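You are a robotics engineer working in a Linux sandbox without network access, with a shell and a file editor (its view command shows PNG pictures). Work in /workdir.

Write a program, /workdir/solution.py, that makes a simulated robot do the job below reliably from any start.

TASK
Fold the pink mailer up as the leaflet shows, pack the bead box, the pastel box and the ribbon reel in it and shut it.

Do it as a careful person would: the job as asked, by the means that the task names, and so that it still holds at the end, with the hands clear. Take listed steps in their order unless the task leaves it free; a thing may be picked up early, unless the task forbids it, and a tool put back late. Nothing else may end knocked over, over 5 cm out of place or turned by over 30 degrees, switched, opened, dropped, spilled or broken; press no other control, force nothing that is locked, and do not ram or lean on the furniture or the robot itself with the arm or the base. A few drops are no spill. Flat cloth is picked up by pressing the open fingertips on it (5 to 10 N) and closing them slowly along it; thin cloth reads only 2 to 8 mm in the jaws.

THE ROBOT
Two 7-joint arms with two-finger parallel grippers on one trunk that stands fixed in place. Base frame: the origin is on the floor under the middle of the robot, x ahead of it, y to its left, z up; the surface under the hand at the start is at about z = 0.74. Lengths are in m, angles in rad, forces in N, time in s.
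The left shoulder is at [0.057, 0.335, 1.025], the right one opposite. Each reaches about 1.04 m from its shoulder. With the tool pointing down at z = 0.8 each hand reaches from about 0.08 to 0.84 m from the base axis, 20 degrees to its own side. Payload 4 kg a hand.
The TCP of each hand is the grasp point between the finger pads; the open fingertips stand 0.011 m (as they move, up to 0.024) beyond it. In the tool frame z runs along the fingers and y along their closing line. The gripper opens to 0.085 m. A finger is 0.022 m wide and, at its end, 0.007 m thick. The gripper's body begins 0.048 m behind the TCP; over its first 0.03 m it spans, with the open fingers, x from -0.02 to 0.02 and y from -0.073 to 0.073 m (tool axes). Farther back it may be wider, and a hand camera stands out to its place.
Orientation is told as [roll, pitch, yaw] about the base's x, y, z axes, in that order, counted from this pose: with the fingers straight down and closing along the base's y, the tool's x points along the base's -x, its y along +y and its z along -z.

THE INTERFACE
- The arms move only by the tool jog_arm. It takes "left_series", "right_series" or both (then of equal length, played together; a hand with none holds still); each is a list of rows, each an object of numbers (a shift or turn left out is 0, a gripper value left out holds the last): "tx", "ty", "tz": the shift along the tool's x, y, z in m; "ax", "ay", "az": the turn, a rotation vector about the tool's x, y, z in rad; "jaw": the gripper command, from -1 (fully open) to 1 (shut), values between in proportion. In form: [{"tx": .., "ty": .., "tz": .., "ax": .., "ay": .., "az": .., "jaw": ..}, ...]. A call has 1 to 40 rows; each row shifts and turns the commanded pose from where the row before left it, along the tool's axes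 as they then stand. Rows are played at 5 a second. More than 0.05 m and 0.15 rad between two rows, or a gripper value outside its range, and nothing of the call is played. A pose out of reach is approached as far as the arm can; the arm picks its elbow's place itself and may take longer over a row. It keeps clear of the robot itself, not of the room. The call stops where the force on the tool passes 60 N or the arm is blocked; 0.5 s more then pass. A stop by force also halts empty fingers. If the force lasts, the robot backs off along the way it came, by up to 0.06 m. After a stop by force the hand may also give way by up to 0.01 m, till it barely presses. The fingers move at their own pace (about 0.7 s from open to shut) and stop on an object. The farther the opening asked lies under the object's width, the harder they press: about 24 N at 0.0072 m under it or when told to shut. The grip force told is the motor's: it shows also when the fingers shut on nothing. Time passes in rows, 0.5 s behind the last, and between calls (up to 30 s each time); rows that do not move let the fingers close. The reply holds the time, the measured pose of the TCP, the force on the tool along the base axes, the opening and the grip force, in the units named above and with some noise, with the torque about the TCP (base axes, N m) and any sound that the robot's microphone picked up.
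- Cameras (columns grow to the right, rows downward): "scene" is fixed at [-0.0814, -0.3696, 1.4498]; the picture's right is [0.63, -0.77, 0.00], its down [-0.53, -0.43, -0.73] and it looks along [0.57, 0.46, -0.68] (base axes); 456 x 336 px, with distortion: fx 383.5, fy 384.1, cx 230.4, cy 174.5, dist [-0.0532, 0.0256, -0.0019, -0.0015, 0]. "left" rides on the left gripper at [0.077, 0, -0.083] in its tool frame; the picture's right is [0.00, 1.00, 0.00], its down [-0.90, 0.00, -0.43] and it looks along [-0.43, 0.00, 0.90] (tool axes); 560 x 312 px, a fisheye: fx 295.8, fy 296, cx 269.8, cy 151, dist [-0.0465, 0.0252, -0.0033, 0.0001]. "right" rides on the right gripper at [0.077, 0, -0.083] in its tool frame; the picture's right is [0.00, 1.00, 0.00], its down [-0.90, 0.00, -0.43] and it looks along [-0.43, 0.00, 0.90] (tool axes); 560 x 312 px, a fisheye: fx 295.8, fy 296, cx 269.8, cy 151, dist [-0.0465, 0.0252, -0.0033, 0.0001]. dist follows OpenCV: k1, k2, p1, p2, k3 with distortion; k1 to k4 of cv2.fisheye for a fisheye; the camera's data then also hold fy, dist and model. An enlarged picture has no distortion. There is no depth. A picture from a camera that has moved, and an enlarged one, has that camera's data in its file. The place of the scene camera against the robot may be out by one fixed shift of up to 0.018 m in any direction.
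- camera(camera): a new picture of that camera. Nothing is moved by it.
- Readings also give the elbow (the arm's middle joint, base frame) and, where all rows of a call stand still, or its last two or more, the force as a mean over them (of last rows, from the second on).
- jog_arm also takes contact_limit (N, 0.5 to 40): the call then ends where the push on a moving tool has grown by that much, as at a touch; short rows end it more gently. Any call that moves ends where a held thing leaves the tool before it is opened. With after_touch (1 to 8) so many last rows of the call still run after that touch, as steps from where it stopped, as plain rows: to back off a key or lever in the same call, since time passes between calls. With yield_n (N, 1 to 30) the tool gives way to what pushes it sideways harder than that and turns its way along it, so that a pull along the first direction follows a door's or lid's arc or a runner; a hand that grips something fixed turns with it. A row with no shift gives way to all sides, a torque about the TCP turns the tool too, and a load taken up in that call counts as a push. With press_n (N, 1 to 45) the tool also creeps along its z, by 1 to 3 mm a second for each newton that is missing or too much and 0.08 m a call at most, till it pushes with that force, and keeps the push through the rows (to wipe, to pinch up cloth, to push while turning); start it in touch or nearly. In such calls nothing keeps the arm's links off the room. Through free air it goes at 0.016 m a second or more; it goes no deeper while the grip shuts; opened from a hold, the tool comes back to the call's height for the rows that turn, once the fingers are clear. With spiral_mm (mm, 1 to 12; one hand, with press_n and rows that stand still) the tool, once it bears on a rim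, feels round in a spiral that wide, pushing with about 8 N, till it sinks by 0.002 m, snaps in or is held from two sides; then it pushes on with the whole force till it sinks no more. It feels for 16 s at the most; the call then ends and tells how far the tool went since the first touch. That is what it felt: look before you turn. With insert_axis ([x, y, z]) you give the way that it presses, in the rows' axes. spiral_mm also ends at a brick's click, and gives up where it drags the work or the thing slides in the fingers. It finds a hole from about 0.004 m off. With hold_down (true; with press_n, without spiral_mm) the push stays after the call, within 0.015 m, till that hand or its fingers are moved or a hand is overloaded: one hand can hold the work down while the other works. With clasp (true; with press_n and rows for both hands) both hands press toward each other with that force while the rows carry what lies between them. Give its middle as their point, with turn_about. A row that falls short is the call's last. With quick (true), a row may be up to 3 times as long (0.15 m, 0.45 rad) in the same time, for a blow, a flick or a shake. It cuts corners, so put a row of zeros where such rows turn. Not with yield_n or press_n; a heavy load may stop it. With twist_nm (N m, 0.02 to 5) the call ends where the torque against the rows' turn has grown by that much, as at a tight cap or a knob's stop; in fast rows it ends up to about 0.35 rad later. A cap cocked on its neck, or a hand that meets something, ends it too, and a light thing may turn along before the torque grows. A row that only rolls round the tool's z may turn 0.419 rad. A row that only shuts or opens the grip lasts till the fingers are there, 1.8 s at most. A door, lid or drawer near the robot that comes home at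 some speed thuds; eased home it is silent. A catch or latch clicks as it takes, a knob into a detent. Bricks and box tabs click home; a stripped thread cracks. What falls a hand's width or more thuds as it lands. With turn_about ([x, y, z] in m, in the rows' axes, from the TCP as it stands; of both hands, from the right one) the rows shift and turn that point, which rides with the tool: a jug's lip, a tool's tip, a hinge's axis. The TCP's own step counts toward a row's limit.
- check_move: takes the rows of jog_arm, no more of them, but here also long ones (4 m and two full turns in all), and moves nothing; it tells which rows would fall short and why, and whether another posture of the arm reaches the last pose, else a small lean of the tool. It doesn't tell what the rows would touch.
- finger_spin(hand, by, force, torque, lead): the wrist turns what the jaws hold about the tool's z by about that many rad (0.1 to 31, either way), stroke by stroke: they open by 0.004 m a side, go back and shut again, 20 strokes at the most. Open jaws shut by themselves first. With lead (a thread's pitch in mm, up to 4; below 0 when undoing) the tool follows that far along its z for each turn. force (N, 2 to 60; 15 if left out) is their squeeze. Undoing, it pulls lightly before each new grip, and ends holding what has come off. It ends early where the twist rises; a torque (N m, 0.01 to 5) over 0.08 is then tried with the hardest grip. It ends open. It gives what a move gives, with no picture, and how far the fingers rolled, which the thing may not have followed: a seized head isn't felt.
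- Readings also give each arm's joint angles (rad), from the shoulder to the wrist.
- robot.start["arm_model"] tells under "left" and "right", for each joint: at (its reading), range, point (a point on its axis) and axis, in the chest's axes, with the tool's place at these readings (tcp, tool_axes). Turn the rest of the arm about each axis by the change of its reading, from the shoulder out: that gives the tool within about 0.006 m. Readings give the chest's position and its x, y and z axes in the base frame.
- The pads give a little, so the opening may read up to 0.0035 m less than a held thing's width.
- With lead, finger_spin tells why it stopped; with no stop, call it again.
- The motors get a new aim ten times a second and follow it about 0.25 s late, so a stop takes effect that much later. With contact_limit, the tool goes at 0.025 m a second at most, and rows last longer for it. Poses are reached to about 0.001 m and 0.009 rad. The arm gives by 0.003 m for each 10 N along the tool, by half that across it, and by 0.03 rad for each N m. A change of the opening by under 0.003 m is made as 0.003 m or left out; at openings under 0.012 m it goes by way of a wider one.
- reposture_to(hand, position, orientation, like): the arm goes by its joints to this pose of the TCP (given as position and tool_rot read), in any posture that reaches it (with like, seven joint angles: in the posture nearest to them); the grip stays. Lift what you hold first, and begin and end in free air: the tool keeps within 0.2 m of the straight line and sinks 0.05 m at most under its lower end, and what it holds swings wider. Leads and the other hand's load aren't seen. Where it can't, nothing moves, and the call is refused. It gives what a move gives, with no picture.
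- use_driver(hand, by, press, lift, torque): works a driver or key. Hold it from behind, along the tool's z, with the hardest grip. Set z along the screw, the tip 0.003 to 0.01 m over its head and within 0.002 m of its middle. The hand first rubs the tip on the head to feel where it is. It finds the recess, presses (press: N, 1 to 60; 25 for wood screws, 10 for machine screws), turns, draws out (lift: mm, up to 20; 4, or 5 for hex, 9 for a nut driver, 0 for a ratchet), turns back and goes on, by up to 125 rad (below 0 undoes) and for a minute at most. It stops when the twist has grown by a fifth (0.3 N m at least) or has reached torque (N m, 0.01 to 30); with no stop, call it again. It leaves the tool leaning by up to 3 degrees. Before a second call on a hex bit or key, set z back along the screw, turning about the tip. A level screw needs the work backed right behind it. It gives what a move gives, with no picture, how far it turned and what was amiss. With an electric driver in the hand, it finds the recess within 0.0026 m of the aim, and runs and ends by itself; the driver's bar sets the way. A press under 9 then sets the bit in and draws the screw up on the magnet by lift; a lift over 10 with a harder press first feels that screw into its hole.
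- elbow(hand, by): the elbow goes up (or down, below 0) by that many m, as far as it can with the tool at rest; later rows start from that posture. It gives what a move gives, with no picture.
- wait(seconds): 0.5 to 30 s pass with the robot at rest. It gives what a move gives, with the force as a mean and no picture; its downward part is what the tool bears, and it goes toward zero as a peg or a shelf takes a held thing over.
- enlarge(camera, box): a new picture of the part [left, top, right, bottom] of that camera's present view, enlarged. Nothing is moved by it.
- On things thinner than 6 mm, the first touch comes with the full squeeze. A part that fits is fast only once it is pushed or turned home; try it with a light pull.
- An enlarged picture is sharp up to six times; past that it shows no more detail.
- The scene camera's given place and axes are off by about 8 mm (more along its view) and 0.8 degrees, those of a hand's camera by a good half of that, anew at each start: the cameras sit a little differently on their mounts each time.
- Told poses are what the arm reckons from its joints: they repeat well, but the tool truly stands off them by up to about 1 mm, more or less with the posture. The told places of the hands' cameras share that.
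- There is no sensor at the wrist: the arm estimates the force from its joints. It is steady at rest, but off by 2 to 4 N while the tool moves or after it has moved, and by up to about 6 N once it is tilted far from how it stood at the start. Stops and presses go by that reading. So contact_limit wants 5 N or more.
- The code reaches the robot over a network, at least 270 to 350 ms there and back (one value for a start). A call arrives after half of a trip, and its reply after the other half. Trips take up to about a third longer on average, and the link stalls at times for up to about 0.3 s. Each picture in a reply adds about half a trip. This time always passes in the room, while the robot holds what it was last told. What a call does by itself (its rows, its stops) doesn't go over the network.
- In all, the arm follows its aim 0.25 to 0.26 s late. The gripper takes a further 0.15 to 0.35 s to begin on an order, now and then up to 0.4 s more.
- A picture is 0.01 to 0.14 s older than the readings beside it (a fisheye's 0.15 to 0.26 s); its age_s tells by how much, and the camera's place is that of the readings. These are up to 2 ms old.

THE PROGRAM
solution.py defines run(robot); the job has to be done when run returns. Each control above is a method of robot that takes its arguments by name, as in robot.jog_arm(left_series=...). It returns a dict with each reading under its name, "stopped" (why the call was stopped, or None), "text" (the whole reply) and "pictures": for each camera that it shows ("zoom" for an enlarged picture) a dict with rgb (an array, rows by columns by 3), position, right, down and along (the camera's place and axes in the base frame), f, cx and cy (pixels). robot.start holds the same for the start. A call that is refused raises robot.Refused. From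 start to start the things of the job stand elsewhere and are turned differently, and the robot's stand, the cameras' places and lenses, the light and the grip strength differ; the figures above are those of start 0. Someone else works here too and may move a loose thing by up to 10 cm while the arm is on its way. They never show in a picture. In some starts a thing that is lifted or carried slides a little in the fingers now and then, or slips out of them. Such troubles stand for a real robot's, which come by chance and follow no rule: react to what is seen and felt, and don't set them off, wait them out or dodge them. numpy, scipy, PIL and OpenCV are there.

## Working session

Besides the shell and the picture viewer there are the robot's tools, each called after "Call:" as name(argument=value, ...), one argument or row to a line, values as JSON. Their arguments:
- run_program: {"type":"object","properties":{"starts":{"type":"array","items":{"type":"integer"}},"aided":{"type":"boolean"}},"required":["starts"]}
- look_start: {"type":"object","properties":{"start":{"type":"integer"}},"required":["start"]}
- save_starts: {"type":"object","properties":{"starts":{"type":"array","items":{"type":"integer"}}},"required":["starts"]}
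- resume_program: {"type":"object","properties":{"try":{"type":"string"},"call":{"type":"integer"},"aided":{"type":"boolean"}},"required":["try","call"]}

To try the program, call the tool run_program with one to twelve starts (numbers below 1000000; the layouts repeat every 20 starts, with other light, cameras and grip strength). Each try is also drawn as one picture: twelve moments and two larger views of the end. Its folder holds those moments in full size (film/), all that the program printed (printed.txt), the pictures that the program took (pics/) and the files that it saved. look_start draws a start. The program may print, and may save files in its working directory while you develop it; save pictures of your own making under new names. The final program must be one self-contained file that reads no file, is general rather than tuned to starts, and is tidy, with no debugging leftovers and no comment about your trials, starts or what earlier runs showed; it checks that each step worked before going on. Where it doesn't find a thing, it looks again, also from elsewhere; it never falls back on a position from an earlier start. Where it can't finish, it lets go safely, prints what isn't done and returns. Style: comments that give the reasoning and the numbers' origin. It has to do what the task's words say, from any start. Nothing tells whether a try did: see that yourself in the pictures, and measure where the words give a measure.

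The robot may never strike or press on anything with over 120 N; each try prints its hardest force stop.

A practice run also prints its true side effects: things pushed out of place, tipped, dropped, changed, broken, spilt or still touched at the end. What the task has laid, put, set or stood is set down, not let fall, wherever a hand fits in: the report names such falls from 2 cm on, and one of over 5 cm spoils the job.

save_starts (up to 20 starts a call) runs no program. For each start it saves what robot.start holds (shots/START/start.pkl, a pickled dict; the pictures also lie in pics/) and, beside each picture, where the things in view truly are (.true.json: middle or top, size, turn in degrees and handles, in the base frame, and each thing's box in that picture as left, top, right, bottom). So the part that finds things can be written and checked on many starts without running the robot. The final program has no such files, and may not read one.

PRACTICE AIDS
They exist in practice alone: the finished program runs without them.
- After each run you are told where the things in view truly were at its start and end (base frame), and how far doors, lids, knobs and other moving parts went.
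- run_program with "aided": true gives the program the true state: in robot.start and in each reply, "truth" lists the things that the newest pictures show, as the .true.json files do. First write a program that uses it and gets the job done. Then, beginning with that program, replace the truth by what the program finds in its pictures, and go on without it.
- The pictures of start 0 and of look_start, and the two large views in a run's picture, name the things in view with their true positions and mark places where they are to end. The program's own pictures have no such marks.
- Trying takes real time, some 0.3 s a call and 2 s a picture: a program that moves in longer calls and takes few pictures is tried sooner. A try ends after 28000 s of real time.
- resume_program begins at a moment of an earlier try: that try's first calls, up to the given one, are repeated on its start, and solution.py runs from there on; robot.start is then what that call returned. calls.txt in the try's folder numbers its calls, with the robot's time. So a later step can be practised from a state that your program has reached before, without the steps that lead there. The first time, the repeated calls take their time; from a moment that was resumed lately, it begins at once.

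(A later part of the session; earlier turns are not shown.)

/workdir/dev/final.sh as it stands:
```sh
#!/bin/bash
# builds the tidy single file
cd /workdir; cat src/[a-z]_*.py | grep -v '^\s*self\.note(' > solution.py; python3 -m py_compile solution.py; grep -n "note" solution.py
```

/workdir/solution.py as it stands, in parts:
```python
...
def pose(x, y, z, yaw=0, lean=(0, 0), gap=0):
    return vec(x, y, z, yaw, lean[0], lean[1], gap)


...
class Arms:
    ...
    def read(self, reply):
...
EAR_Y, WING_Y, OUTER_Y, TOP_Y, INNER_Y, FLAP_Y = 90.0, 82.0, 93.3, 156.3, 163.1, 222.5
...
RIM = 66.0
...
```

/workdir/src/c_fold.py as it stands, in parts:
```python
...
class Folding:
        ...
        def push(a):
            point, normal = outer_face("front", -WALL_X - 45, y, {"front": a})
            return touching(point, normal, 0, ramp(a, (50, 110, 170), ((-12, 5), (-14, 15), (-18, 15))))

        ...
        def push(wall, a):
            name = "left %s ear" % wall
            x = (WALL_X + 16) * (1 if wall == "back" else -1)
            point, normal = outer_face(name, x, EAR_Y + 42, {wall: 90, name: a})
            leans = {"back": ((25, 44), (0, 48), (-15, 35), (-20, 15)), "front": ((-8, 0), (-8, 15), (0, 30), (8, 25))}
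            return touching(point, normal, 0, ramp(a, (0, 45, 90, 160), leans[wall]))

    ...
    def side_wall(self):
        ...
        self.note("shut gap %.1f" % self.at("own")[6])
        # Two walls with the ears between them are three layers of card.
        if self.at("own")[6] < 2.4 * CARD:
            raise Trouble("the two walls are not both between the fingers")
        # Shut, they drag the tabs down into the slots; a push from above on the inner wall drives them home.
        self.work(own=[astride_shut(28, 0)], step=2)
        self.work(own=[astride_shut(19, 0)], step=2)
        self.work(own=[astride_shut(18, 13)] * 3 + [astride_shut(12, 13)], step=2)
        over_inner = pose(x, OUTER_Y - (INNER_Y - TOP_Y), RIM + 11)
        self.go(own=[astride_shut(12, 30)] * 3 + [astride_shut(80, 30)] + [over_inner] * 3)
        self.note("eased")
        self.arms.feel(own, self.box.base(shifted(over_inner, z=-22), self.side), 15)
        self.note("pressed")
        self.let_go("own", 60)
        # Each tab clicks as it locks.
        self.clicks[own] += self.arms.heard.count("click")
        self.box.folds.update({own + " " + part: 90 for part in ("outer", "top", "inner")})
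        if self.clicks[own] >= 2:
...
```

```bash
cd /workdir; python3 - <<'E'
p='src/c_fold.py'
s=open(p).read()
old="        over_inner = pose(x, OUTER_Y - (INNER_Y - TOP_Y), RIM + 11)\n"
new="""        # The 14 mm thick fingertips go 2 mm inside of that wall, or the outer one would take the push.
        over_inner = pose(x, OUTER_Y - (INNER_Y - TOP_Y) - 2, RIM + 11)
"""
assert old in s
s=s.replace(old,new)
open(p,'w').write(s)
E
bash dev/final.sh; cp solution.py dev/final_v4.py; cat src/c_fold.py
```

```text
876:    """The hands' work on the mailer. Each move notes in box.folds what it expects to have done."""


# ---------------------------------------------------------------------------------------------
# The moves
#
# Poses are in the mailer's frame and written for its left side: "own" is the hand of the side
# being worked on, "other" the opposite one. Places follow from the panels' geometry. Leans are
# such that the gripper's body, 146 mm wide from 60 mm behind the fingertips, clears the table,
# the standing card and the second hand. Under load a hand gives by about 0.45 mm a newton.
# ---------------------------------------------------------------------------------------------

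# Out of the way beside the mailer.
REST = pose(-30, 215, 170, 45, (0, 10))
# With the whole mailer in the camera's view, and room for the second hand to work in it.
WATCH = pose(-10, -150, 260, 0, (0, -20))
# Above and before the front wall, from where it is reached without passing the lid.
BEFORE = pose(-90, -25, 250)
# Holding the front wall beside its thumb notch: leaning away from the hand at work, or so
# upright that the gripper's body stays between the lid's bent wings.
PINCH = pose(-WALL_X, -30, 42, -90, (0, -25))
SLIM_PINCH = pose(-WALL_X, -25, 42, -90, (0, -8))
# Once the lid leans farther than this, its tuck flap hangs in the way of that pinch.
LID_OVER_HANDLE = 17
# Over the top of the far side wall, from outside the lid's sweep.
STEADY = with_point((0, -7, 0), (-33, -88, RIM + 8), 0, (0, -38))


def cage_corner(yaw):
    """Signs of the blank's inside corner that lies farthest to the left at this turn.

    A fingertip in the corner between an ear and a side flap stands at (71, 151).
    """
    return max(((sx, sy) for sx in (1, -1) for sy in (1, -1)), key=lambda c: (yawed(yaw) @ (71 * c[0], 151 * c[1], 0))[1])


def over_front_wall(p):
    """The way out from astride the front wall: over the rim, and then forward from under the tuck flap."""
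    return [shifted(p, z=40), shifted(p, x=-20, z=44), shifted(p, x=-45, z=90)]


def lid_face(name, along, opening, tuck=0, y=0):
    """A point on the outside of lid or tuck flap, measured from the crease between them."""
    return outer_face(name, TUCK_X + along, y, {"back": 90, "lid": 90 - opening, "tuck": tuck})


class Folding:
    """The hands' work on the mailer. Each move notes in box.folds what it expects to have done."""

    def __init__(self, robot):
        self.arms = Arms(robot)
        self.box = None
        self.side = 1
        self.clicks = {h: 0 for h in HANDS}
        self.pressed = False

    def hand(self, role):
        own = "left" if self.side == 1 else "right"
        return own if role == "own" else OTHER[own]

    def bent(self, least, *names):
        return all(self.box.folds[name] > least for name in names)

    def ways(self, roles):
        return {self.hand(r): [self.box.base(p, self.side) for p in way] for r, way in roles.items()}

    def aim(self, role):
        return self.box.local(self.arms.aim[self.hand(role)], self.side)

    def at(self, role):
        return self.box.local(self.arms.at[self.hand(role)], self.side)

    def go(self, step=40, **roles):
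        """A move that ends in free air."""
        self.arms.travel(self.ways(roles), step)

    def work(self, step=20, **roles):
        """A move that ends against the card."""
        stopped = self.arms.play(self.ways(roles), step)
        if stopped:
            raise Trouble("a move was stopped: " + stopped)

    def touch(self, role, depth=25):
        """Lowers a hand till it touches; returns its height there."""
        if not self.arms.feel(self.hand(role), self.box.base(shifted(self.aim(role), z=-depth), self.side)):
            raise Trouble("nothing was felt under the hand")
        return self.at(role)[2]

    def hold(self, role, newtons):
        """Holds down what is under a hand's fingertips."""
        self.touch(role)
        self.arms.press(self.hand(role), newtons)

    def let_go(self, role, rise=30):
        self.go(**{role: [shifted(self.aim(role), z=rise)]})

    def slide_blank(self, stops):
        """Slides the flat blank through a list of (x, y, yaw).

        The card's friction is the same on the pads as on the table, so pressing on it would not
        drag it. Instead a fingertip stands on the table in each of two opposite inside corners,
        where the side flap's edge (x = 60) meets the ear's end (y = 144), 0.6 mm off the card.
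        """
        box = self.box
        middle = (box.yaw + stops[-1][2]) / 2
        sx, sy = cage_corner(middle)
        grips = {}
        for role, s in (("own", 1), ("other", -1)):
            quarter = round((30 * s - middle) / 90)
            half = (7, 11) if quarter % 2 else (11, 7)  # of the fingertips, along the mailer's x and y
            grips[role] = lambda out, z, s=s, q=quarter, h=half: pose(
                s * sx * (60 + h[0] + out), s * sy * (144 + h[1] + out), z, 90 * q)
        self.go(**{r: [g(12, 120), g(12, 24)] for r, g in grips.items()})
        height = {r: self.touch(r, 36) - 0.5 for r in grips}
        if max(height.values()) > 1.5:
            raise Trouble("a finger came down on something")
        self.work(step=3, **{r: [g(12, height[r]), g(0.6, height[r])] for r, g in grips.items()})
        way = [Mailer(*stop, box.table) for stop in stops]
        self.arms.play({self.hand(r): [m.base(g(0.6, height[r])) for m in way] for r, g in grips.items()}, step=5)
        box.x, box.y, box.yaw = stops[-1]
        self.go(**{r: [g(4, height[r] + 1), g(4, 30), g(4, 150)] for r, g in grips.items()})

    def front_wall(self):
        """Raises the front wall of the flat blank.

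        No finger gets under flat card. So the other hand holds the floor down, and a fingertip
        pushes against the wall's free edge and takes it up by friction: the fresh crease wants
        15 N for that, or about 8 mm of bite. From 40 degrees the wall springs back to some 12,
        and a second, equal stroke meets no edge but goes under the wall like a wedge.
        """
        y, width = 30, LID_X - WALL_X

        def edge(x, z, tilt=0):
            return with_point((-11, 0, 0), (x, y, z), 0, (-tilt, 0))

        def lift(bite, step):
            reach = width - bite
            return [edge(-WALL_X - reach * cos(a), table + reach * sin(a), 0.3 * a) for a in range(0, 41, step)]

        def push(a):
            point, normal = outer_face("front", -WALL_X - 45, y, {"front": a})
            return touching(point, normal, 0, ramp(a, (50, 110, 170), ((-12, 5), (-14, 15), (-18, 15))))

        def braced():
            """The push against the wall's edge."""
            return (idle - self.arms.force[self.hand("own")]) @ yawed(self.box.yaw)[:, 0]

        holder = pose(42, y, CARD + 14, -130, (25.3, -21.2))
        above = pose(60, -100, 150, -90)
        self.go(own=[edge(-LID_X - 20, 150), edge(-LID_X - 7, 40), edge(-LID_X - 7, 9)],
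                other=[above, shifted(holder, z=60), holder])
        idle = self.arms.force[self.hand("own")]
        self.hold("other", 28)
        held, place = self.at("other"), copy.copy(self.box)
        table = self.touch("own")
        if table > 2 or held[2] < table + 2:
            raise Trouble("the blank is not where it was seen")
        creased = self.bent(8, "front")
        for attempt in range(5):
            bite = 8
            self.work(step=4, own=[edge(-LID_X + bite, table - 0.5)])
            if not creased:
                bite += np.clip(0.8 * (15 + attempt - braced()), -2, 5)
                self.work(step=4, own=[edge(-LID_X + bite, table - 0.5)])
                self.note("bite %.1f braced %.1f" % (bite, braced()))
                # A finger that meets no edge has gone under a wall that an earlier stroke has creased.
                creased = attempt > 0 and braced() < 6
            self.work(step=8, own=lift(bite, 8 if creased else 4))
            self.note("lift braced %.1f" % braced())
            if creased and braced() < 9:
                break
            # A finger that is still braced at the end of the stroke has not slipped off the edge.
            creased = creased or braced() > 7
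            # The blank gives way with the hand that holds it.
            self.box.x, self.box.y, _ = place.point((self.at("other") - held)[:3])
            self.go(own=[edge(-LID_X - 12, 35, 6), edge(-LID_X - 12, 12), edge(-LID_X - 7, table + 0.3)])
        else:
            raise Trouble("the front wall's edge slips off the finger")
        # Past 141 degrees the ears would jam on the side flaps. The set grows with a time constant of 4 s.
        self.work(own=[push(a) for a in (55, 75, 95, 115, 130, 141)])
        self.arms.wait(9)
        self.go(own=[push(a) for a in (120, 100, 80, 65)] + [shifted(push(65), x=-5, z=90)])
        self.go(other=[shifted(self.aim("other"), z=60), above])
        self.box.folds["front"] = 81

    def pinch_front(self, grip=None, **also):
        """The other hand takes the front wall and sets it upright; returns its pose. It is the mailer's handle."""
        if grip is None:
            grip = SLIM_PINCH if self.bent(20, self.hand("other") + " wing") else PINCH
        near = shifted(grip, x=-RIM / 2 * cos(self.box.folds["front"]))
        opened = shifted(near, gap=40)
        self.go(other=[BEFORE] + over_front_wall(opened)[::-1], **also)
        self.go(other=[opened])
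        self.work(other=[near] * 3 + [grip])
        # The card reads 2 to 3 mm between the pads.
        self.arms.holding[self.hand("other")] = 1.2
        self.arms.check_grips()
        return grip

    def carry(self, x, y):
        """Slides the mailer to another place by its front wall."""
        grip = self.pinch_front()
        self.box.x, self.box.y, self.box.yaw = x, y, 0
        self.work(other=[grip])
        self.unpinch()

    def unpinch(self):
        self.arms.holding.pop(self.hand("other"), None)
        opened = shifted(self.aim("other"), x=-4, gap=40)
        way = over_front_wall(opened)
        self.go(other=[shifted(opened, x=4)] * 3 + [opened, way[0]] + way)

    def back_wall(self):
        """Raises back wall, lid and tuck flap as one plate.

        The blank is lifted by its front wall and rolled, a level finger goes under the tuck flap,
        and the blank is put down on it. With that long lever the crease at the floor yields
        first, and the lid's stays flat, so the lid ends upright and clear of the side walls.
        """
        def behind(a):
            point, normal = outer_face("tuck", 252, 57, {"back": a})
            lean = ramp(a, (15, 50, 90, 150), ((0, 70), (10, 68), (18, 58), (5, 35)))
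            return touching(point, normal, 25, lean)

        def on(r, y, a, lean):
            return touching(*outer_face("back", WALL_X + r, y, {"back": a}), 25, lean)

        def down(a):
            return on(40 / cos(180 - a), 0, a, (12, 8))

        aside = pose(30, 200, 180, 25, (0, 30))
        # A plate that stands open already is met 12 degrees under where it was seen.
        start = self.box.folds["back"] - 12
        if start < 10:
            under = pose(248, 57, 48, 25, (0, 70))
            grip = pose(*PINCH[:4])
            rolled = shifted(swung(grip, vec(0, 0, 0), (1, 0, 0), 25), y=-15, z=125)
            self.pinch_front(grip, own=[aside])
            self.go(own=[shifted(under, y=110, z=80), shifted(under, y=100)])
            self.work(other=[shifted(grip, z=30), rolled])
            self.note("lifted")
            self.work(own=[under])
            self.work(other=[shifted(grip, z=60), shifted(grip, z=1)])
            self.note("lowered")
            self.unpinch()
        else:
            self.go(own=[aside, shifted(behind(start), y=130), behind(start)], other=[BEFORE])
        holder = pose(-15, -45, 32, 0, (-5, -35))
        self.go(other=[shifted(holder, z=70), holder])
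        self.work(step=6, other=[shifted(holder, z=-18)])
        self.hold("other", 20)
        self.work(own=[behind(a) for a in range(25, 101, 15) if a > start], step=30)
        self.note("100")
        self.go(own=[behind(a) for a in range(85, 39, -15)])
        # The plate is to come down over the floor; now that it is softer, holding a side flap will do.
        holder = pose(-5, -145, CARD + 16, 0, (0, -35))
        self.let_go("other")
        self.go(other=[holder])
        self.hold("other", 20)
        self.work(own=[behind(a) for a in range(55, 131, 15)] + [on(170, 35, 130, (14, 20)), down(132)], step=30)
        # To rest at 88 degrees the wall has to reach 152, which bends its ears back on the side flaps.
        # That is pushed on the wall itself, or the lid would bend, and the arm's give is made up for.
        self.work(own=[down(152)], step=4)
        for _ in range(3):
            short = self.at("own")[2] - down(152)[2]
            self.work(own=[shifted(self.aim("own"), z=-np.clip(short, -3, 4))], step=3)
            self.arms.wait(1.5)
        self.note(f"short {short:.1f}")
        self.go(own=[down(132), on(60, 10, 126, (12, 10)), on(170, 35, 124, (14, 20))] + [behind(a) for a in (120, 105, 90, 80)]
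                + [shifted(behind(80), y=130), pose(90, 230, 150, 25, (10, 35))])
        self.let_go("other", 110)
        self.box.folds.update({"back": 88, "left back ear": -16, "right back ear": -16})

    def ears(self):
        """Pushes the two ears of one side in to 165 degrees, from where they come back to 80."""
        def push(wall, a):
            name = "left %s ear" % wall
            x = (WALL_X + 16) * (1 if wall == "back" else -1)
            point, normal = outer_face(name, x, EAR_Y + 42, {wall: 90, name: a})
            leans = {"back": ((25, 44), (0, 48), (-15, 35), (-20, 15)), "front": ((-8, 0), (-8, 15), (0, 30), (8, 25))}
            return touching(point, normal, 0, ramp(a, (0, 45, 90, 160), leans[wall]))

        self.pinch_front()
        for wall in ("back", "front"):
            # The finger starts well behind the ear, the more so as the back one has been bent outward.
            first = push(wall, -18 if wall == "front" else -48)
            if wall == "back":
                self.go(own=[shifted(first, x=-20, y=90, z=70), shifted(first, y=45, z=8), first])
            else:
                self.go(own=[pose(-20, 140, 90, 0, (0, 15)), shifted(first, z=70), first])
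            self.work(own=[push(wall, a) for a in range(-15, 166, 20)], step=12)
            self.go(own=[push(wall, a) for a in (140, 120, 100, 75)] + [shifted(push(wall, 75), y=35, z=40)])
            self.box.folds["%s %s ear" % (self.hand("own"), wall)] = 80
        self.note("ears")
        self.unpinch()

    def raise_back_wall(self):
        """Nudges the back wall upright by a wing; the friction in its crease keeps it there.

        It sags by some 8 degrees when its ears are bent, and under 86 the corner of its ear
        stands higher than the side wall's top can be folded.
        """
        def behind(a):
            return touching(*outer_face("left wing", LID_X + 60, 112, {"back": a}), 10, (18, 62))

        self.go(own=[pose(-10, 190, 120, 10, (10, 55)), shifted(behind(68), y=60), behind(68)])
        self.work(own=[behind(85), behind(94)], step=6)
        self.go(own=[behind(88), behind(82), shifted(behind(82), y=70)], step=8)
        self.note("upright")

    def side_wall(self):
        """Raises a side flap, rolls it over the ears and locks its two tabs in the floor's slots."""
        x = -8

        def face(outer, over, reach=40):
            """A point on the inner wall, when top and inner wall together are turned by over."""
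            folds = {"left outer": outer, "left top": min(over, 90), "left inner": max(over - 90, 0)}
            return outer_face("left inner", x, INNER_Y + reach, folds)

        def astride(over, lean, slack, reach=40):
            """One finger on the inner wall, the other slack mm behind the outer wall."""
            point = face(90, over, reach)[0]
            gap = (OUTER_Y + 2 + slack - point[1]) / cos(lean)
            return with_point((0, -gap / 2, 0), point, 0, (0, lean), gap)

        def astride_shut(z, gap):
            return pose(x, 90, z, gap=gap)

        grip = swung(PINCH, vec(-WALL_X, 0, 0), (0, -1, 0), 3)
        own = self.hand("own")
        self.pinch_front()
        if self.box.folds["back"] != 90:
            self.raise_back_wall()
        self.arms.heard = ""
        if not self.bent(25, own + " inner"):
            # The mailer is tipped by its front wall, and put down with the flap on a finger.
            under = pose(x, 192, 27, 15, (0, 56))
            self.go(own=[shifted(under, y=55, z=60), shifted(under, y=55)])
            self.work(other=[swung(grip, vec(0, -OUTER_Y, 0), (1, 0, 0), 15)])
            self.work(own=[under])
            self.work(other=[grip])
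            self.note("under")
            # Set down as it was taken up, the mailer pushes back with a few newtons only.
            if self.arms.force[self.hand("other")][2] > 12:
                raise Trouble("the front wall has turned in the fingers")
            self.work(own=[touching(*face(a, 0), 15 - a / 6, (0, ramp(a, (30, 60, 90), (56, 52, 40)))) for a in range(30, 91, 10)], step=15)
            self.work(own=[touching(*face(90, a), 0, (0, 40 - a / 4)) for a in (10, 20, 30, 40)], step=8)
            self.work(own=[astride(55, 26, 8)] * 3 + [astride(a, 22, s) for a, s in ((65, 10), (75, 9), (85, 6), (95, 2))], step=6)
        else:
            # A flap that has sprung open again is curled, and is scooped up with open jaws.
            def behind_wall(y, z, lean, gap):
                return with_point((0, gap / 2, 0), (x, y, z), 0, (0, lean), gap)

            self.go(own=[behind_wall(170, 90, 50, 80), behind_wall(160, 34, 50, 80)])
            self.work(other=[grip], own=[behind_wall(125, 38, 45, 75), behind_wall(105, 42, 32, 65), astride(95, 22, 2)], step=8)
        self.note("95")
        # The jaws close step by step. The tabs would strike the floor short of their slots, so
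        # over the last 30 degrees the fingers rise and drag the inner wall up with them.
        for a in range(105, 176, 10):
            reach = ramp(a, (95, 145, 175), (40, 48, 32))
            self.work(own=[astride(a, ramp(a, (95, 165), (20, 2)), 0.5, reach)] * 2, step=3)
        self.work(own=[astride_shut(z, 0) for z in (33, 34, 35, 36, 37)], step=3)
        self.note("shut gap %.1f" % self.at("own")[6])
        # Two walls with the ears between them are three layers of card.
        if self.at("own")[6] < 2.4 * CARD:
            raise Trouble("the two walls are not both between the fingers")
        # Shut, they drag the tabs down into the slots; a push from above on the inner wall drives them home.
        self.work(own=[astride_shut(28, 0)], step=2)
        self.work(own=[astride_shut(19, 0)], step=2)
        self.work(own=[astride_shut(18, 13)] * 3 + [astride_shut(12, 13)], step=2)
        # The 14 mm thick fingertips go 2 mm inside of that wall, or the outer one would take the push.
        over_inner = pose(x, OUTER_Y - (INNER_Y - TOP_Y) - 2, RIM + 11)
        self.go(own=[astride_shut(12, 30)] * 3 + [astride_shut(80, 30)] + [over_inner] * 3)
        self.note("eased")
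        self.arms.feel(own, self.box.base(shifted(over_inner, z=-22), self.side), 15)
        self.note("pressed")
        self.let_go("own", 60)
        # Each tab clicks as it locks.
        self.clicks[own] += self.arms.heard.count("click")
        self.box.folds.update({own + " " + part: 90 for part in ("outer", "top", "inner")})
        if self.clicks[own] >= 2:
            self.box.folds.update({"front": 90, "back": 90, own + " front ear": 90, own + " back ear": 90})
        self.unpinch()

    def take(self, good, grip):
        """Grips a good and lifts it just over the others. The pose is in the base frame."""
        hand, width = self.hand("own"), grip[6]
        wide = min(width + 24, 85)
        opened = withdrawn(grip, tip_length(width) - tip_length(wide), wide)
        self.arms.travel({hand: [shifted(opened, z=45)] * 2 + [shifted(opened, z=22)]})
        if self.arms.feel(hand, opened, 8):
            raise Trouble("a finger came down on something")
        # The grip is at its hardest from 7.2 mm under the width; the pads give by up to 3.5 mm.
        self.arms.play({hand: [shifted(grip, gap=width - 9)] * 3})
        self.note("gripped %.1f" % self.arms.at[hand][6])
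        if abs(self.arms.at[hand][6] - width) > 4.5:
            raise Trouble("the %s is not square between the fingers" % good.name)
        self.arms.holding[hand] = width - 6
        good.place = None
        self.arms.travel({hand: [shifted(grip, z=32 - good.raised, gap=width - 9)]})

    def set_down(self, down, play):
        """Lowers a held good till it touches, and opens by play mm a side. The pose is in the base frame."""
        hand = self.hand("own")
        if not self.arms.feel(hand, shifted(down, z=-7)):
            raise Trouble("nothing was felt under what was to be set down")
        self.note("set down %.1f" % (self.arms.at[hand][2] - down[2]))
        del self.arms.holding[hand]
        loose = shifted(self.arms.at[hand], z=1.5, gap=down[6] + 9 + 2 * play)
        self.arms.travel({hand: [loose] * 3 + [withdrawn(loose, 28)]})

    def round_the_lid(self, hand, p):
        """The way from a pose (base frame) to beside the box, clear of its walls and of the lid's wings.

        The wings reach out to y = 135, and a leaning hand with its camera needs 145 mm to turn round.
        """
        side = SIDE[hand]
        out = 280 - (p[1] - self.box.y) * side
        return [shifted(p, y=max(out, 0) * side), shifted(p, x=self.box.x - 20 - p[0], y=out * side)]

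    def in_berth(self, good):
        """The pose in which a held good stands on the floor, in the frame of the side being worked on."""
        level = good.grip(good.berth, CARD, 0, good.lean, good.width - 9)
        down = swung(level, vec(*good.berth, CARD), (1, 0, 0), good.tilt)
        return mirrored(shifted(down, z=good.width / 2 * abs(sin(good.tilt))), self.side)

    def way_in(self, good):
        """The way of a held good to just over its berth: low over the table, and high only across the wall."""
        down, hand = self.in_berth(good), self.hand("own")

        def carried(x, y, z):
            return pose(x, y, z, 0, (good.lean, 0), down[6])

        way = [self.box.local(p, self.side) for p in self.round_the_lid(hand, self.arms.aim[hand])]
        return way + [carried(*way[-1][:2], 42), carried(-15, 170, 42), carried(-15, 150, 95), carried(-15, 70, 95),
                      shifted(down, x=-8, z=80), shifted(down, x=-2, z=42)]

    def put_in(self, good):
        """Sets a good down in its berth, and leaves the mailer away from the lid."""
        self.set_down(self.box.base(self.in_berth(good), self.side), 4)
        good.packed = True
        self.go(own=[shifted(self.aim("own"), x=-15, z=75), pose(-40, 60, 170)])

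    def tuck(self):
        """Takes the tuck flap from the side and turns it about its crease, which spares the lid's own.

        It is left at 55 degrees: still stiff enough to press on the front wall and hold the lid shut.
        """
        crease = vec(WALL_X, 0, CARD / 2 + TUCK_X - WALL_X)

        def rolled(a):
            return swung(pose(WALL_X, 55, crease[2] + 25, 270, (0, 82)), crease, (0, -1, 0), a)

        wide = shifted(rolled(0), x=8, gap=70)
        self.go(own=[pose(20, 220, 220, 270, (0, 45), 70), shifted(wide, y=90), wide])
        self.work(own=[shifted(wide, gap=0)] * 4 + [rolled(0)])
        self.note("tuck gripped %.1f" % self.at("own")[6])
        self.work(own=[rolled(a) for a in range(10, 111, 10)])
        self.work(own=[rolled(a) for a in range(100, 54, -15)])
        opened = shifted(rolled(55), gap=40)
        self.go(own=[opened] * 3 + [shifted(opened, y=130)])
        self.box.folds["tuck"] = 55

    def wing(self):
        """Bends a wing of the upright lid as far as it goes.

        It has to rest at 88 degrees or more, or it will land on the side wall's top.
        """
        def push(a):
            point, normal = outer_face("left wing", LID_X + 40, WING_Y + 35, {"back": 90, "left wing": a})
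            return touching(point, normal, 10, ramp(a, (0, 45, 90, 165), ((18, 62), (0, 62), (-15, 60), (-24, 56))))

        first = push(-35)
        self.go(own=[pose(30, 230, 170, 10, (0, 55)), shifted(first, y=50, z=10), first])
        self.work(own=[push(a) for a in range(-15, 166, 20)] + [push(177)], step=12)
        self.arms.wait(6)
        self.note("wing in")
        self.go(own=[push(a) for a in (145, 125, 105, 80)] + [shifted(push(80), y=60, z=20)])
        self.box.folds[self.hand("own") + " wing"] = 92

    def lower_lid(self):
        """Pushes the lid down till it is 36 degrees open; tells whether the wings went in between the walls."""
        def push(opening):
            return touching(*lid_face("lid", -25, opening, y=-40), 10, ramp(opening, (35, 90), ((15, 35), (30, 48))))

        self.go(other=[BEFORE, shifted(STEADY, x=-20, y=-50, z=60), shifted(STEADY, y=-10, z=15), STEADY],
                own=[pose(70, 200, 200, 10, (20, 40)), shifted(push(102), x=15, y=170), shifted(push(102), x=15), push(102)])
        self.hold("other", 16)
        way = self.ways({"own": [push(a) for a in range(90, 35, -9)]})
        # A fresh lid that is stopped on the way has a wing on a wall's top.
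        caught = self.arms.play(way, step=12, contact_limit=14) and not self.bent(LID_OVER_HANDLE, "lid")
        self.note("lid 36 caught %s" % bool(caught))
        if caught:
            self.go(own=[push(102), shifted(push(102), x=15, y=170), pose(30, 230, 200, 10, (10, 40))])
            self.let_go("other", 60)
            self.box.folds["lid"] = 12
            return False
        self.go(own=[push(50), push(62), push(72), shifted(push(72), x=10, y=40, z=55)])
        return True

    def tuck_in(self):
        """Shuts the lid with its tuck flap inside the front wall.

        The open jaws come down over the crease between the two like a V-block: the rear finger
        lowers the lid while the front one bends the flap. The flap's edge reaches the rim when
        the lid is 27 degrees open, and passes inside it only if bent to 104 degrees by then.
        """
        gap = 62

        def vee(opening, tuck):
            front = lid_face("tuck", 28, opening, tuck)[0]
            along = optimize.brentq(lambda s: np.linalg.norm(lid_face("lid", -s, opening)[0] - front) - gap, 0, 110)
            rear = lid_face("lid", -along, opening)[0]
            return pose(*(front + rear) / 2, 90, (np.degrees(np.arctan2(front[2] - rear[2], rear[0] - front[0])), 0), gap)

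        def last(opening):
            """Wide open, so that the rear finger alone presses and the front one passes outside the wall."""
            return with_point((0, -42.5, 0), lid_face("lid", -gap - 2, opening)[0], 90, (6, 0), 85)

        self.go(own=[pose(0, 45, 195, 90, (22, 0), gap)])
        # The front finger would push the mailer away, so the other hand goes behind the back wall.
        backstop = touching(vec(WALL_X + CARD / 2 + 0.5, -2, 48), vec(1, 0, 0), 0, (26, -58))
        beside = [shifted(backstop, x=-10, y=-145, z=35), shifted(backstop, x=12, y=-115, z=10), shifted(backstop, x=8)]
        self.go(other=[shifted(STEADY, z=3), withdrawn(STEADY, 70)] + beside + [backstop])
        self.work(own=[vee(a, t) for a, t in ((54, 64), (46, 80), (40, 98), (35, 115))], step=10)
        self.note("vee 35")
        self.work(own=[vee(a, 115) for a in (29, 23, 18)], step=5)
        self.note("vee 18")
        self.work(own=[last(9)] * 3, step=5)
        self.note("last 9")
        self.work(own=[last(a) for a in (4, 0, -3)], step=5)
        self.note("down")
        self.arms.wait(4)
        self.let_go("own", 70)
        self.go(other=beside[::-1] + [shifted(beside[0], y=-30, z=60)])
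        self.box.folds.update({"lid": 87, "tuck": 90, "left wing": 90, "right wing": 90})

    def press_lid(self):
        """Presses on the lid near its front, where it goes down to the rim only if the flap is inside."""
        self.go(other=[pose(-36, 0, RIM + 60), pose(-36, 0, RIM + 25)])
        self.arms.feel(self.hand("other"), self.box.base(pose(-36, 0, RIM - 3.5), self.side), 15)
        self.arms.wait(2)
        self.note("lid pressed %.1f" % self.at("other")[2])
        home = self.at("other")[2] < RIM + 2
        self.let_go("other", 60)
        if not home:
            raise Trouble("the lid does not go down")
        self.pressed = True
```

Call:
run_program(
  starts=[440,441,442,443,444,445,446,447,448,449,450,451],
)

```text
start 440: the program ran to its end; ended at 938 s after 436 calls; force stops 0; side effects: none; picture: runs/054_start440/film.png
truly, at the start (base frame, m): pink mailer middle [0.395, 0.078, 0.741], turned -73.0 degrees; bead box middle [0.291, -0.147, 0.749], turned -56.0 degrees; pink mailer inside top [0.399, 0.08, 0.743], turned -73.0 degrees; pastel box middle [0.413, 0.37, 0.748], turned -97.0 degrees; ribbon reel middle [0.409, -0.231, 0.749], turned 136.0 degrees; pink mailer left lid wing middle [0.535, 0.232, 0.741], turned to 0.0 degrees (shut 90.0, open 0.0); pink mailer left back ear middle [0.445, 0.216, 0.741], turned to 0.0 degrees (shut 90.0, open 0.0); pink mailer lid middle [0.566, 0.132, 0.741], turned to -0.0 degrees (shut 90.0, open 0.0); pink mailer back wall middle [0.481, 0.105, 0.741], turned to -0.0 degrees (shut 90.0, open 0.0); pink mailer left outer wall middle [0.358, 0.198, 0.741], turned to -0.0 degrees (shut 90.0, open 0.0); pink mailer left wall top middle [0.347, 0.231, 0.741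], turned to 0.0 degrees (shut 90.0, open 0.0); pink mailer left inner wall middle [0.337, 0.264, 0.741], turned to 0.0 degrees (shut 90.0, open 0.0); pink mailer tuck flap middle [0.647, 0.157, 0.741], turned to -0.0 degrees (shut 90.0, open 0.0); pink mailer right inner wall middle [0.453, -0.107, 0.741], turned to 0.0 degrees (shut 90.0, open 0.0); pink mailer right wall top middle [0.442, -0.074, 0.741], turned to 0.0 degrees (shut 90.0, open 0.0); pink mailer right outer wall middle [0.432, -0.041, 0.741], turned to -0.0 degrees (shut 90.0, open 0.0)
truly, at the end (base frame, m): pink mailer right wall top middle [0.458, -0.084, 0.804], turned to 91.8 degrees (shut 90.0, open 0.0); pink mailer left wall top middle [0.461, 0.097, 0.804], turned to 92.9 degrees (shut 90.0, open 0.0); pink mailer right outer wall middle [0.458, -0.087, 0.773], turned to 89.6 degrees (shut 90.0, open 0.0); pink mailer left outer wall middle [0.461, 0.1, 0.773], turned to 89.6 degrees (shut 90.0, open 0.0); pink mailer left front ear middle [0.428, 0.097, 0.772], turned to 89.5 degrees (shut 90.0, open 0.0); pink mailer right lid wing middle [0.459, -0.073, 0.779], turned to 95.0 degrees (shut 90.0, open 0.0); pink mailer right inner wall middle [0.458, -0.08, 0.773], turned to 87.5 degrees (shut 90.0, open 0.0); pink mailer left lid wing middle [0.461, 0.087, 0.779], turned to 94.4 degrees (shut 90.0, open 0.0); pink mailer left inner wall middle [0.461, 0.093, 0.773], turned to 86.5 degrees (shut 90.0, open 0.0); pink mailer lid middle [0.46, 0.007, 0.803], turned to 90.7 degrees (shut 90.0, open 0.0); pink mailer tuck flap middle [0.403, 0.008, 0.773], turned to 88.9 degrees (shut 90.0, open 0.0); pink mailer front wall middle [0.4, 0.008, 0.773], turned to 89.2 degrees (shut 90.0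, open 0.0); pink mailer back wall middle [0.518, 0.006, 0.773], turned to 91.2 degrees (shut 90.0, open 0.0); owl wing middle [0.488, -0.515, 0.745], turned -76.0 degrees; owl beak middle [0.596, -0.531, 0.745], turned -55.0 degrees; mailer leaflet middle [0.787, 0.02, 0.873], turned -90.0 degrees
truly, parts that move: pink mailer left lid wing turns from 90 (shut) to 0 (open) degrees: 0 at the start, 0 to 160.9 on the way, 94.4 at the end; pink mailer left back ear turns from 90 (shut) to 0 (open) degrees: 0 at the start, -44.3 to 156.2 on the way, 89.5 at the end; pink mailer lid turns from 90 (shut) to 0 (open) degrees: -0 at the start, -3.4 to 90.7 on the way, 90.7 at the end; pink mailer back wall turns from 90 (shut) to 0 (open) degrees: -0 at the start, -0 to 152.4 on the way, 91.2 at the end; pink mailer left outer wall turns from 90 (shut) to 0 (open) degrees: -0 at the start, -0 to 90.4 on the way, 89.6 at the end; pink mailer left wall top turns from 90 (shut) to 0 (open) degrees: 0 at the start, 0 to 99.7 on the way, 92.9 at the end; pink mailer left inner wall turns from 90 (shut) to 0 (open) degrees: 0 at the start, 0 to 109.4 on the way, 86.5 at the end; pink mailer tuck flap turns from 90 (shut) to 0 (open) degrees: -0 at the start, -0.7 to 109 on the way, 88.9 at the end
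The mailer is folded, packed and shut.

start 441: the program ran to its end; ended at 901 s after 416 calls; force stops 0; side effects: none; picture: runs/054_start441/film.png
truly, at the start (base frame, m): pink mailer middle [0.341, 0.018, 0.741], turned -92.0 degrees; bead box middle [0.488, -0.244, 0.749], turned -156.0 degrees; pink mailer inside top [0.345, 0.018, 0.743], turned -92.0 degrees; pastel box middle [0.445, 0.274, 0.748], turned -97.0 degrees; ribbon reel middle [0.58, -0.181, 0.749], turned 131.0 degrees; pink mailer right inner wall middle [0.336, -0.176, 0.741], turned to 0.0 degrees (shut 90.0, open 0.0); pink mailer right back ear middle [0.427, -0.101, 0.741], turned to 0.0 degrees (shut 90.0, open 0.0); pink mailer right wall top middle [0.337, -0.142, 0.741], turned to 0.0 degrees (shut 90.0, open 0.0); pink mailer right lid wing middle [0.519, -0.092, 0.741], turned to 0.0 degrees (shut 90.0, open 0.0); pink mailer left back ear middle [0.434, 0.132, 0.741], turned to 0.0 degrees (shut 90.0, open 0.0); pink mailer left wall top middle [0.346, 0.178, 0.741], turned to 0.0 degrees (shut 90.0, open 0.0); pink mailer left inner wall middle [0.347, 0.212, 0.741], turned to 0.0 degrees (shut 90.0, open 0.0); owl wing middle [0.538, -0.465, 0.745], turned -76.0 degrees; pink mailer left outer wall middle [0.345, 0.143, 0.741], turned to -0.0 degrees (shut 90.0, open 0.0); pink mailer right outer wall middle [0.338, -0.107, 0.741], turned to -0.0 degrees (shut 90.0, open 0.0); pink mailer left lid wing middle [0.524, 0.118, 0.741], turned to 0.0 degrees (shut 90.0, open 0.0)
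truly, at the end (base frame, m): pink mailer left wall top middle [0.474, 0.117, 0.804], turned to 92.4 degrees (shut 90.0, open 0.0); pink mailer right wall top middle [0.477, -0.064, 0.805], turned to 89.2 degrees (shut 90.0, open 0.0); pink mailer left outer wall middle [0.473, 0.12, 0.773], turned to 89.6 degrees (shut 90.0, open 0.0); pink mailer right outer wall middle [0.477, -0.067, 0.773], turned to 89.6 degrees (shut 90.0, open 0.0); pink mailer left front ear middle [0.44, 0.116, 0.772], turned to 89.5 degrees (shut 90.0, open 0.0); pink mailer left inner wall middle [0.474, 0.113, 0.773], turned to 86.9 degrees (shut 90.0, open 0.0); pink mailer right inner wall middle [0.477, -0.06, 0.774], turned to 90.1 degrees (shut 90.0, open 0.0); pink mailer right lid wing middle [0.477, -0.053, 0.779], turned to 94.9 degrees (shut 90.0, open 0.0); pink mailer lid middle [0.476, 0.027, 0.802], turned to 91.1 degrees (shut 90.0, open 0.0); pink mailer front wall middle [0.416, 0.025, 0.773], turned to 89.3 degrees (shut 90.0, open 0.0); pink mailer tuck flap middle [0.419, 0.025, 0.772], turned to 88.5 degrees (shut 90.0, open 0.0); pink mailer back wall middle [0.534, 0.028, 0.773], turned to 91.1 degrees (shut 90.0, open 0.0); owl wing middle [0.538, -0.465, 0.745], turned -76.0 degrees; owl beak middle [0.646, -0.481, 0.745], turned -55.0 degrees; mailer leaflet middle [0.827, 0.044, 0.873], turned -89.0 degrees
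truly, parts that move: pink mailer right inner wall turns from 90 (shut) to 0 (open) degrees: 0 at the start, 0 to 109.5 on the way, 90.1 at the end; pink mailer right back ear turns from 90 (shut) to 0 (open) degrees: 0 at the start, -33.3 to 155.5 on the way, 89.5 at the end; pink mailer right wall top turns from 90 (shut) to 0 (open) degrees: 0 at the start, 0 to 98.9 on the way, 89.2 at the end; pink mailer right lid wing turns from 90 (shut) to 0 (open) degrees: 0 at the start, 0 to 161 on the way, 94.9 at the end; pink mailer left back ear turns from 90 (shut) to 0 (open) degrees: 0 at the start, -33.3 to 158.4 on the way, 89.5 at the end; pink mailer left wall top turns from 90 (shut) to 0 (open) degrees: 0 at the start, 0 to 99.6 on the way, 92.4 at the end; pink mailer left inner wall turns from 90 (shut) to 0 (open) degrees: 0 at the start, 0 to 109.9 on the way, 86.9 at the end; pink mailer left outer wall turns from 90 (shut) to 0 (open) degrees: -0 at the start, -0 to 90.4 on the way, 89.6 at the end
The mailer is folded, packed and shut.

start 442: the program ran to its end; ended at 796 s after 363 calls; force stops 0; side effects: none; picture: runs/054_start442/film.png
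truly, at the start (base frame, m): pink mailer middle [0.412, -0.026, 0.741], turned -113.0 degrees; bead box middle [0.517, -0.326, 0.749], turned 83.0 degrees; pink mailer inside top [0.416, -0.028, 0.743], turned -113.0 degrees; pastel box middle [0.51, 0.293, 0.748], turned 12.0 degrees; ribbon reel middle [0.436, -0.28, 0.749], turned -162.0 degrees; owl wing middle [0.538, -0.515, 0.745], turned -76.0 degrees; pink mailer right lid wing middle [0.538, -0.193, 0.741], turned to 0.0 degrees (shut 90.0, open 0.0); pink mailer left outer wall middle [0.46, 0.089, 0.741], turned to -0.0 degrees (shut 90.0, open 0.0); pink mailer left wall top middle [0.473, 0.121, 0.741], turned to 0.0 degrees (shut 90.0, open 0.0); pink mailer left inner wall middle [0.486, 0.153, 0.741], turned to 0.0 degrees (shut 90.0, open 0.0); pink mailer left front ear middle [0.374, 0.115, 0.741], turned to -0.0 degrees (shut 90.0, open 0.0); pink mailer right back ear middle [0.45, -0.168, 0.741], turned to 0.0 degrees (shut 90.0, open 0.0); pink mailer left back ear middle [0.539, 0.047, 0.741], turned to 0.0 degrees (shut 90.0, open 0.0); owl beak middle [0.646, -0.531, 0.745], turned -55.0 degrees; pink mailer right inner wall middle [0.337, -0.206, 0.741], turned to 0.0 degrees (shut 90.0, open 0.0); pink mailer front wall middle [0.329, 0.008, 0.741], turned to 0.0 degrees (shut 90.0, open 0.0)
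truly, at the end (base frame, m): pink mailer right wall top middle [0.464, -0.095, 0.804], turned to 92.2 degrees (shut 90.0, open 0.0); pink mailer left wall top middle [0.467, 0.085, 0.804], turned to 93.9 degrees (shut 90.0, open 0.0); pink mailer right outer wall middle [0.464, -0.098, 0.773], turned to 89.6 degrees (shut 90.0, open 0.0); pink mailer left outer wall middle [0.467, 0.089, 0.773], turned to 89.6 degrees (shut 90.0, open 0.0); pink mailer left front ear middle [0.434, 0.086, 0.772], turned to 89.5 degrees (shut 90.0, open 0.0); pink mailer right inner wall middle [0.464, -0.091, 0.773], turned to 87.1 degrees (shut 90.0, open 0.0); pink mailer right lid wing middle [0.465, -0.084, 0.779], turned to 96.8 degrees (shut 90.0, open 0.0); pink mailer left lid wing middle [0.468, 0.076, 0.779], turned to 93.5 degrees (shut 90.0, open 0.0); pink mailer left inner wall middle [0.467, 0.081, 0.773], turned to 85.4 degrees (shut 90.0, open 0.0); pink mailer lid middle [0.466, -0.005, 0.802], turned to 91.2 degrees (shut 90.0, open 0.0); pink mailer front wall middle [0.406, -0.004, 0.773], turned to 89.3 degrees (shut 90.0, open 0.0); pink mailer tuck flap middle [0.409, -0.004, 0.772], turned to 88.4 degrees (shut 90.0, open 0.0); pink mailer back wall middle [0.524, -0.006, 0.773], turned to 91.1 degrees (shut 90.0, open 0.0); owl wing middle [0.538, -0.515, 0.745], turned -76.0 degrees; owl beak middle [0.646, -0.531, 0.745], turned -55.0 degrees
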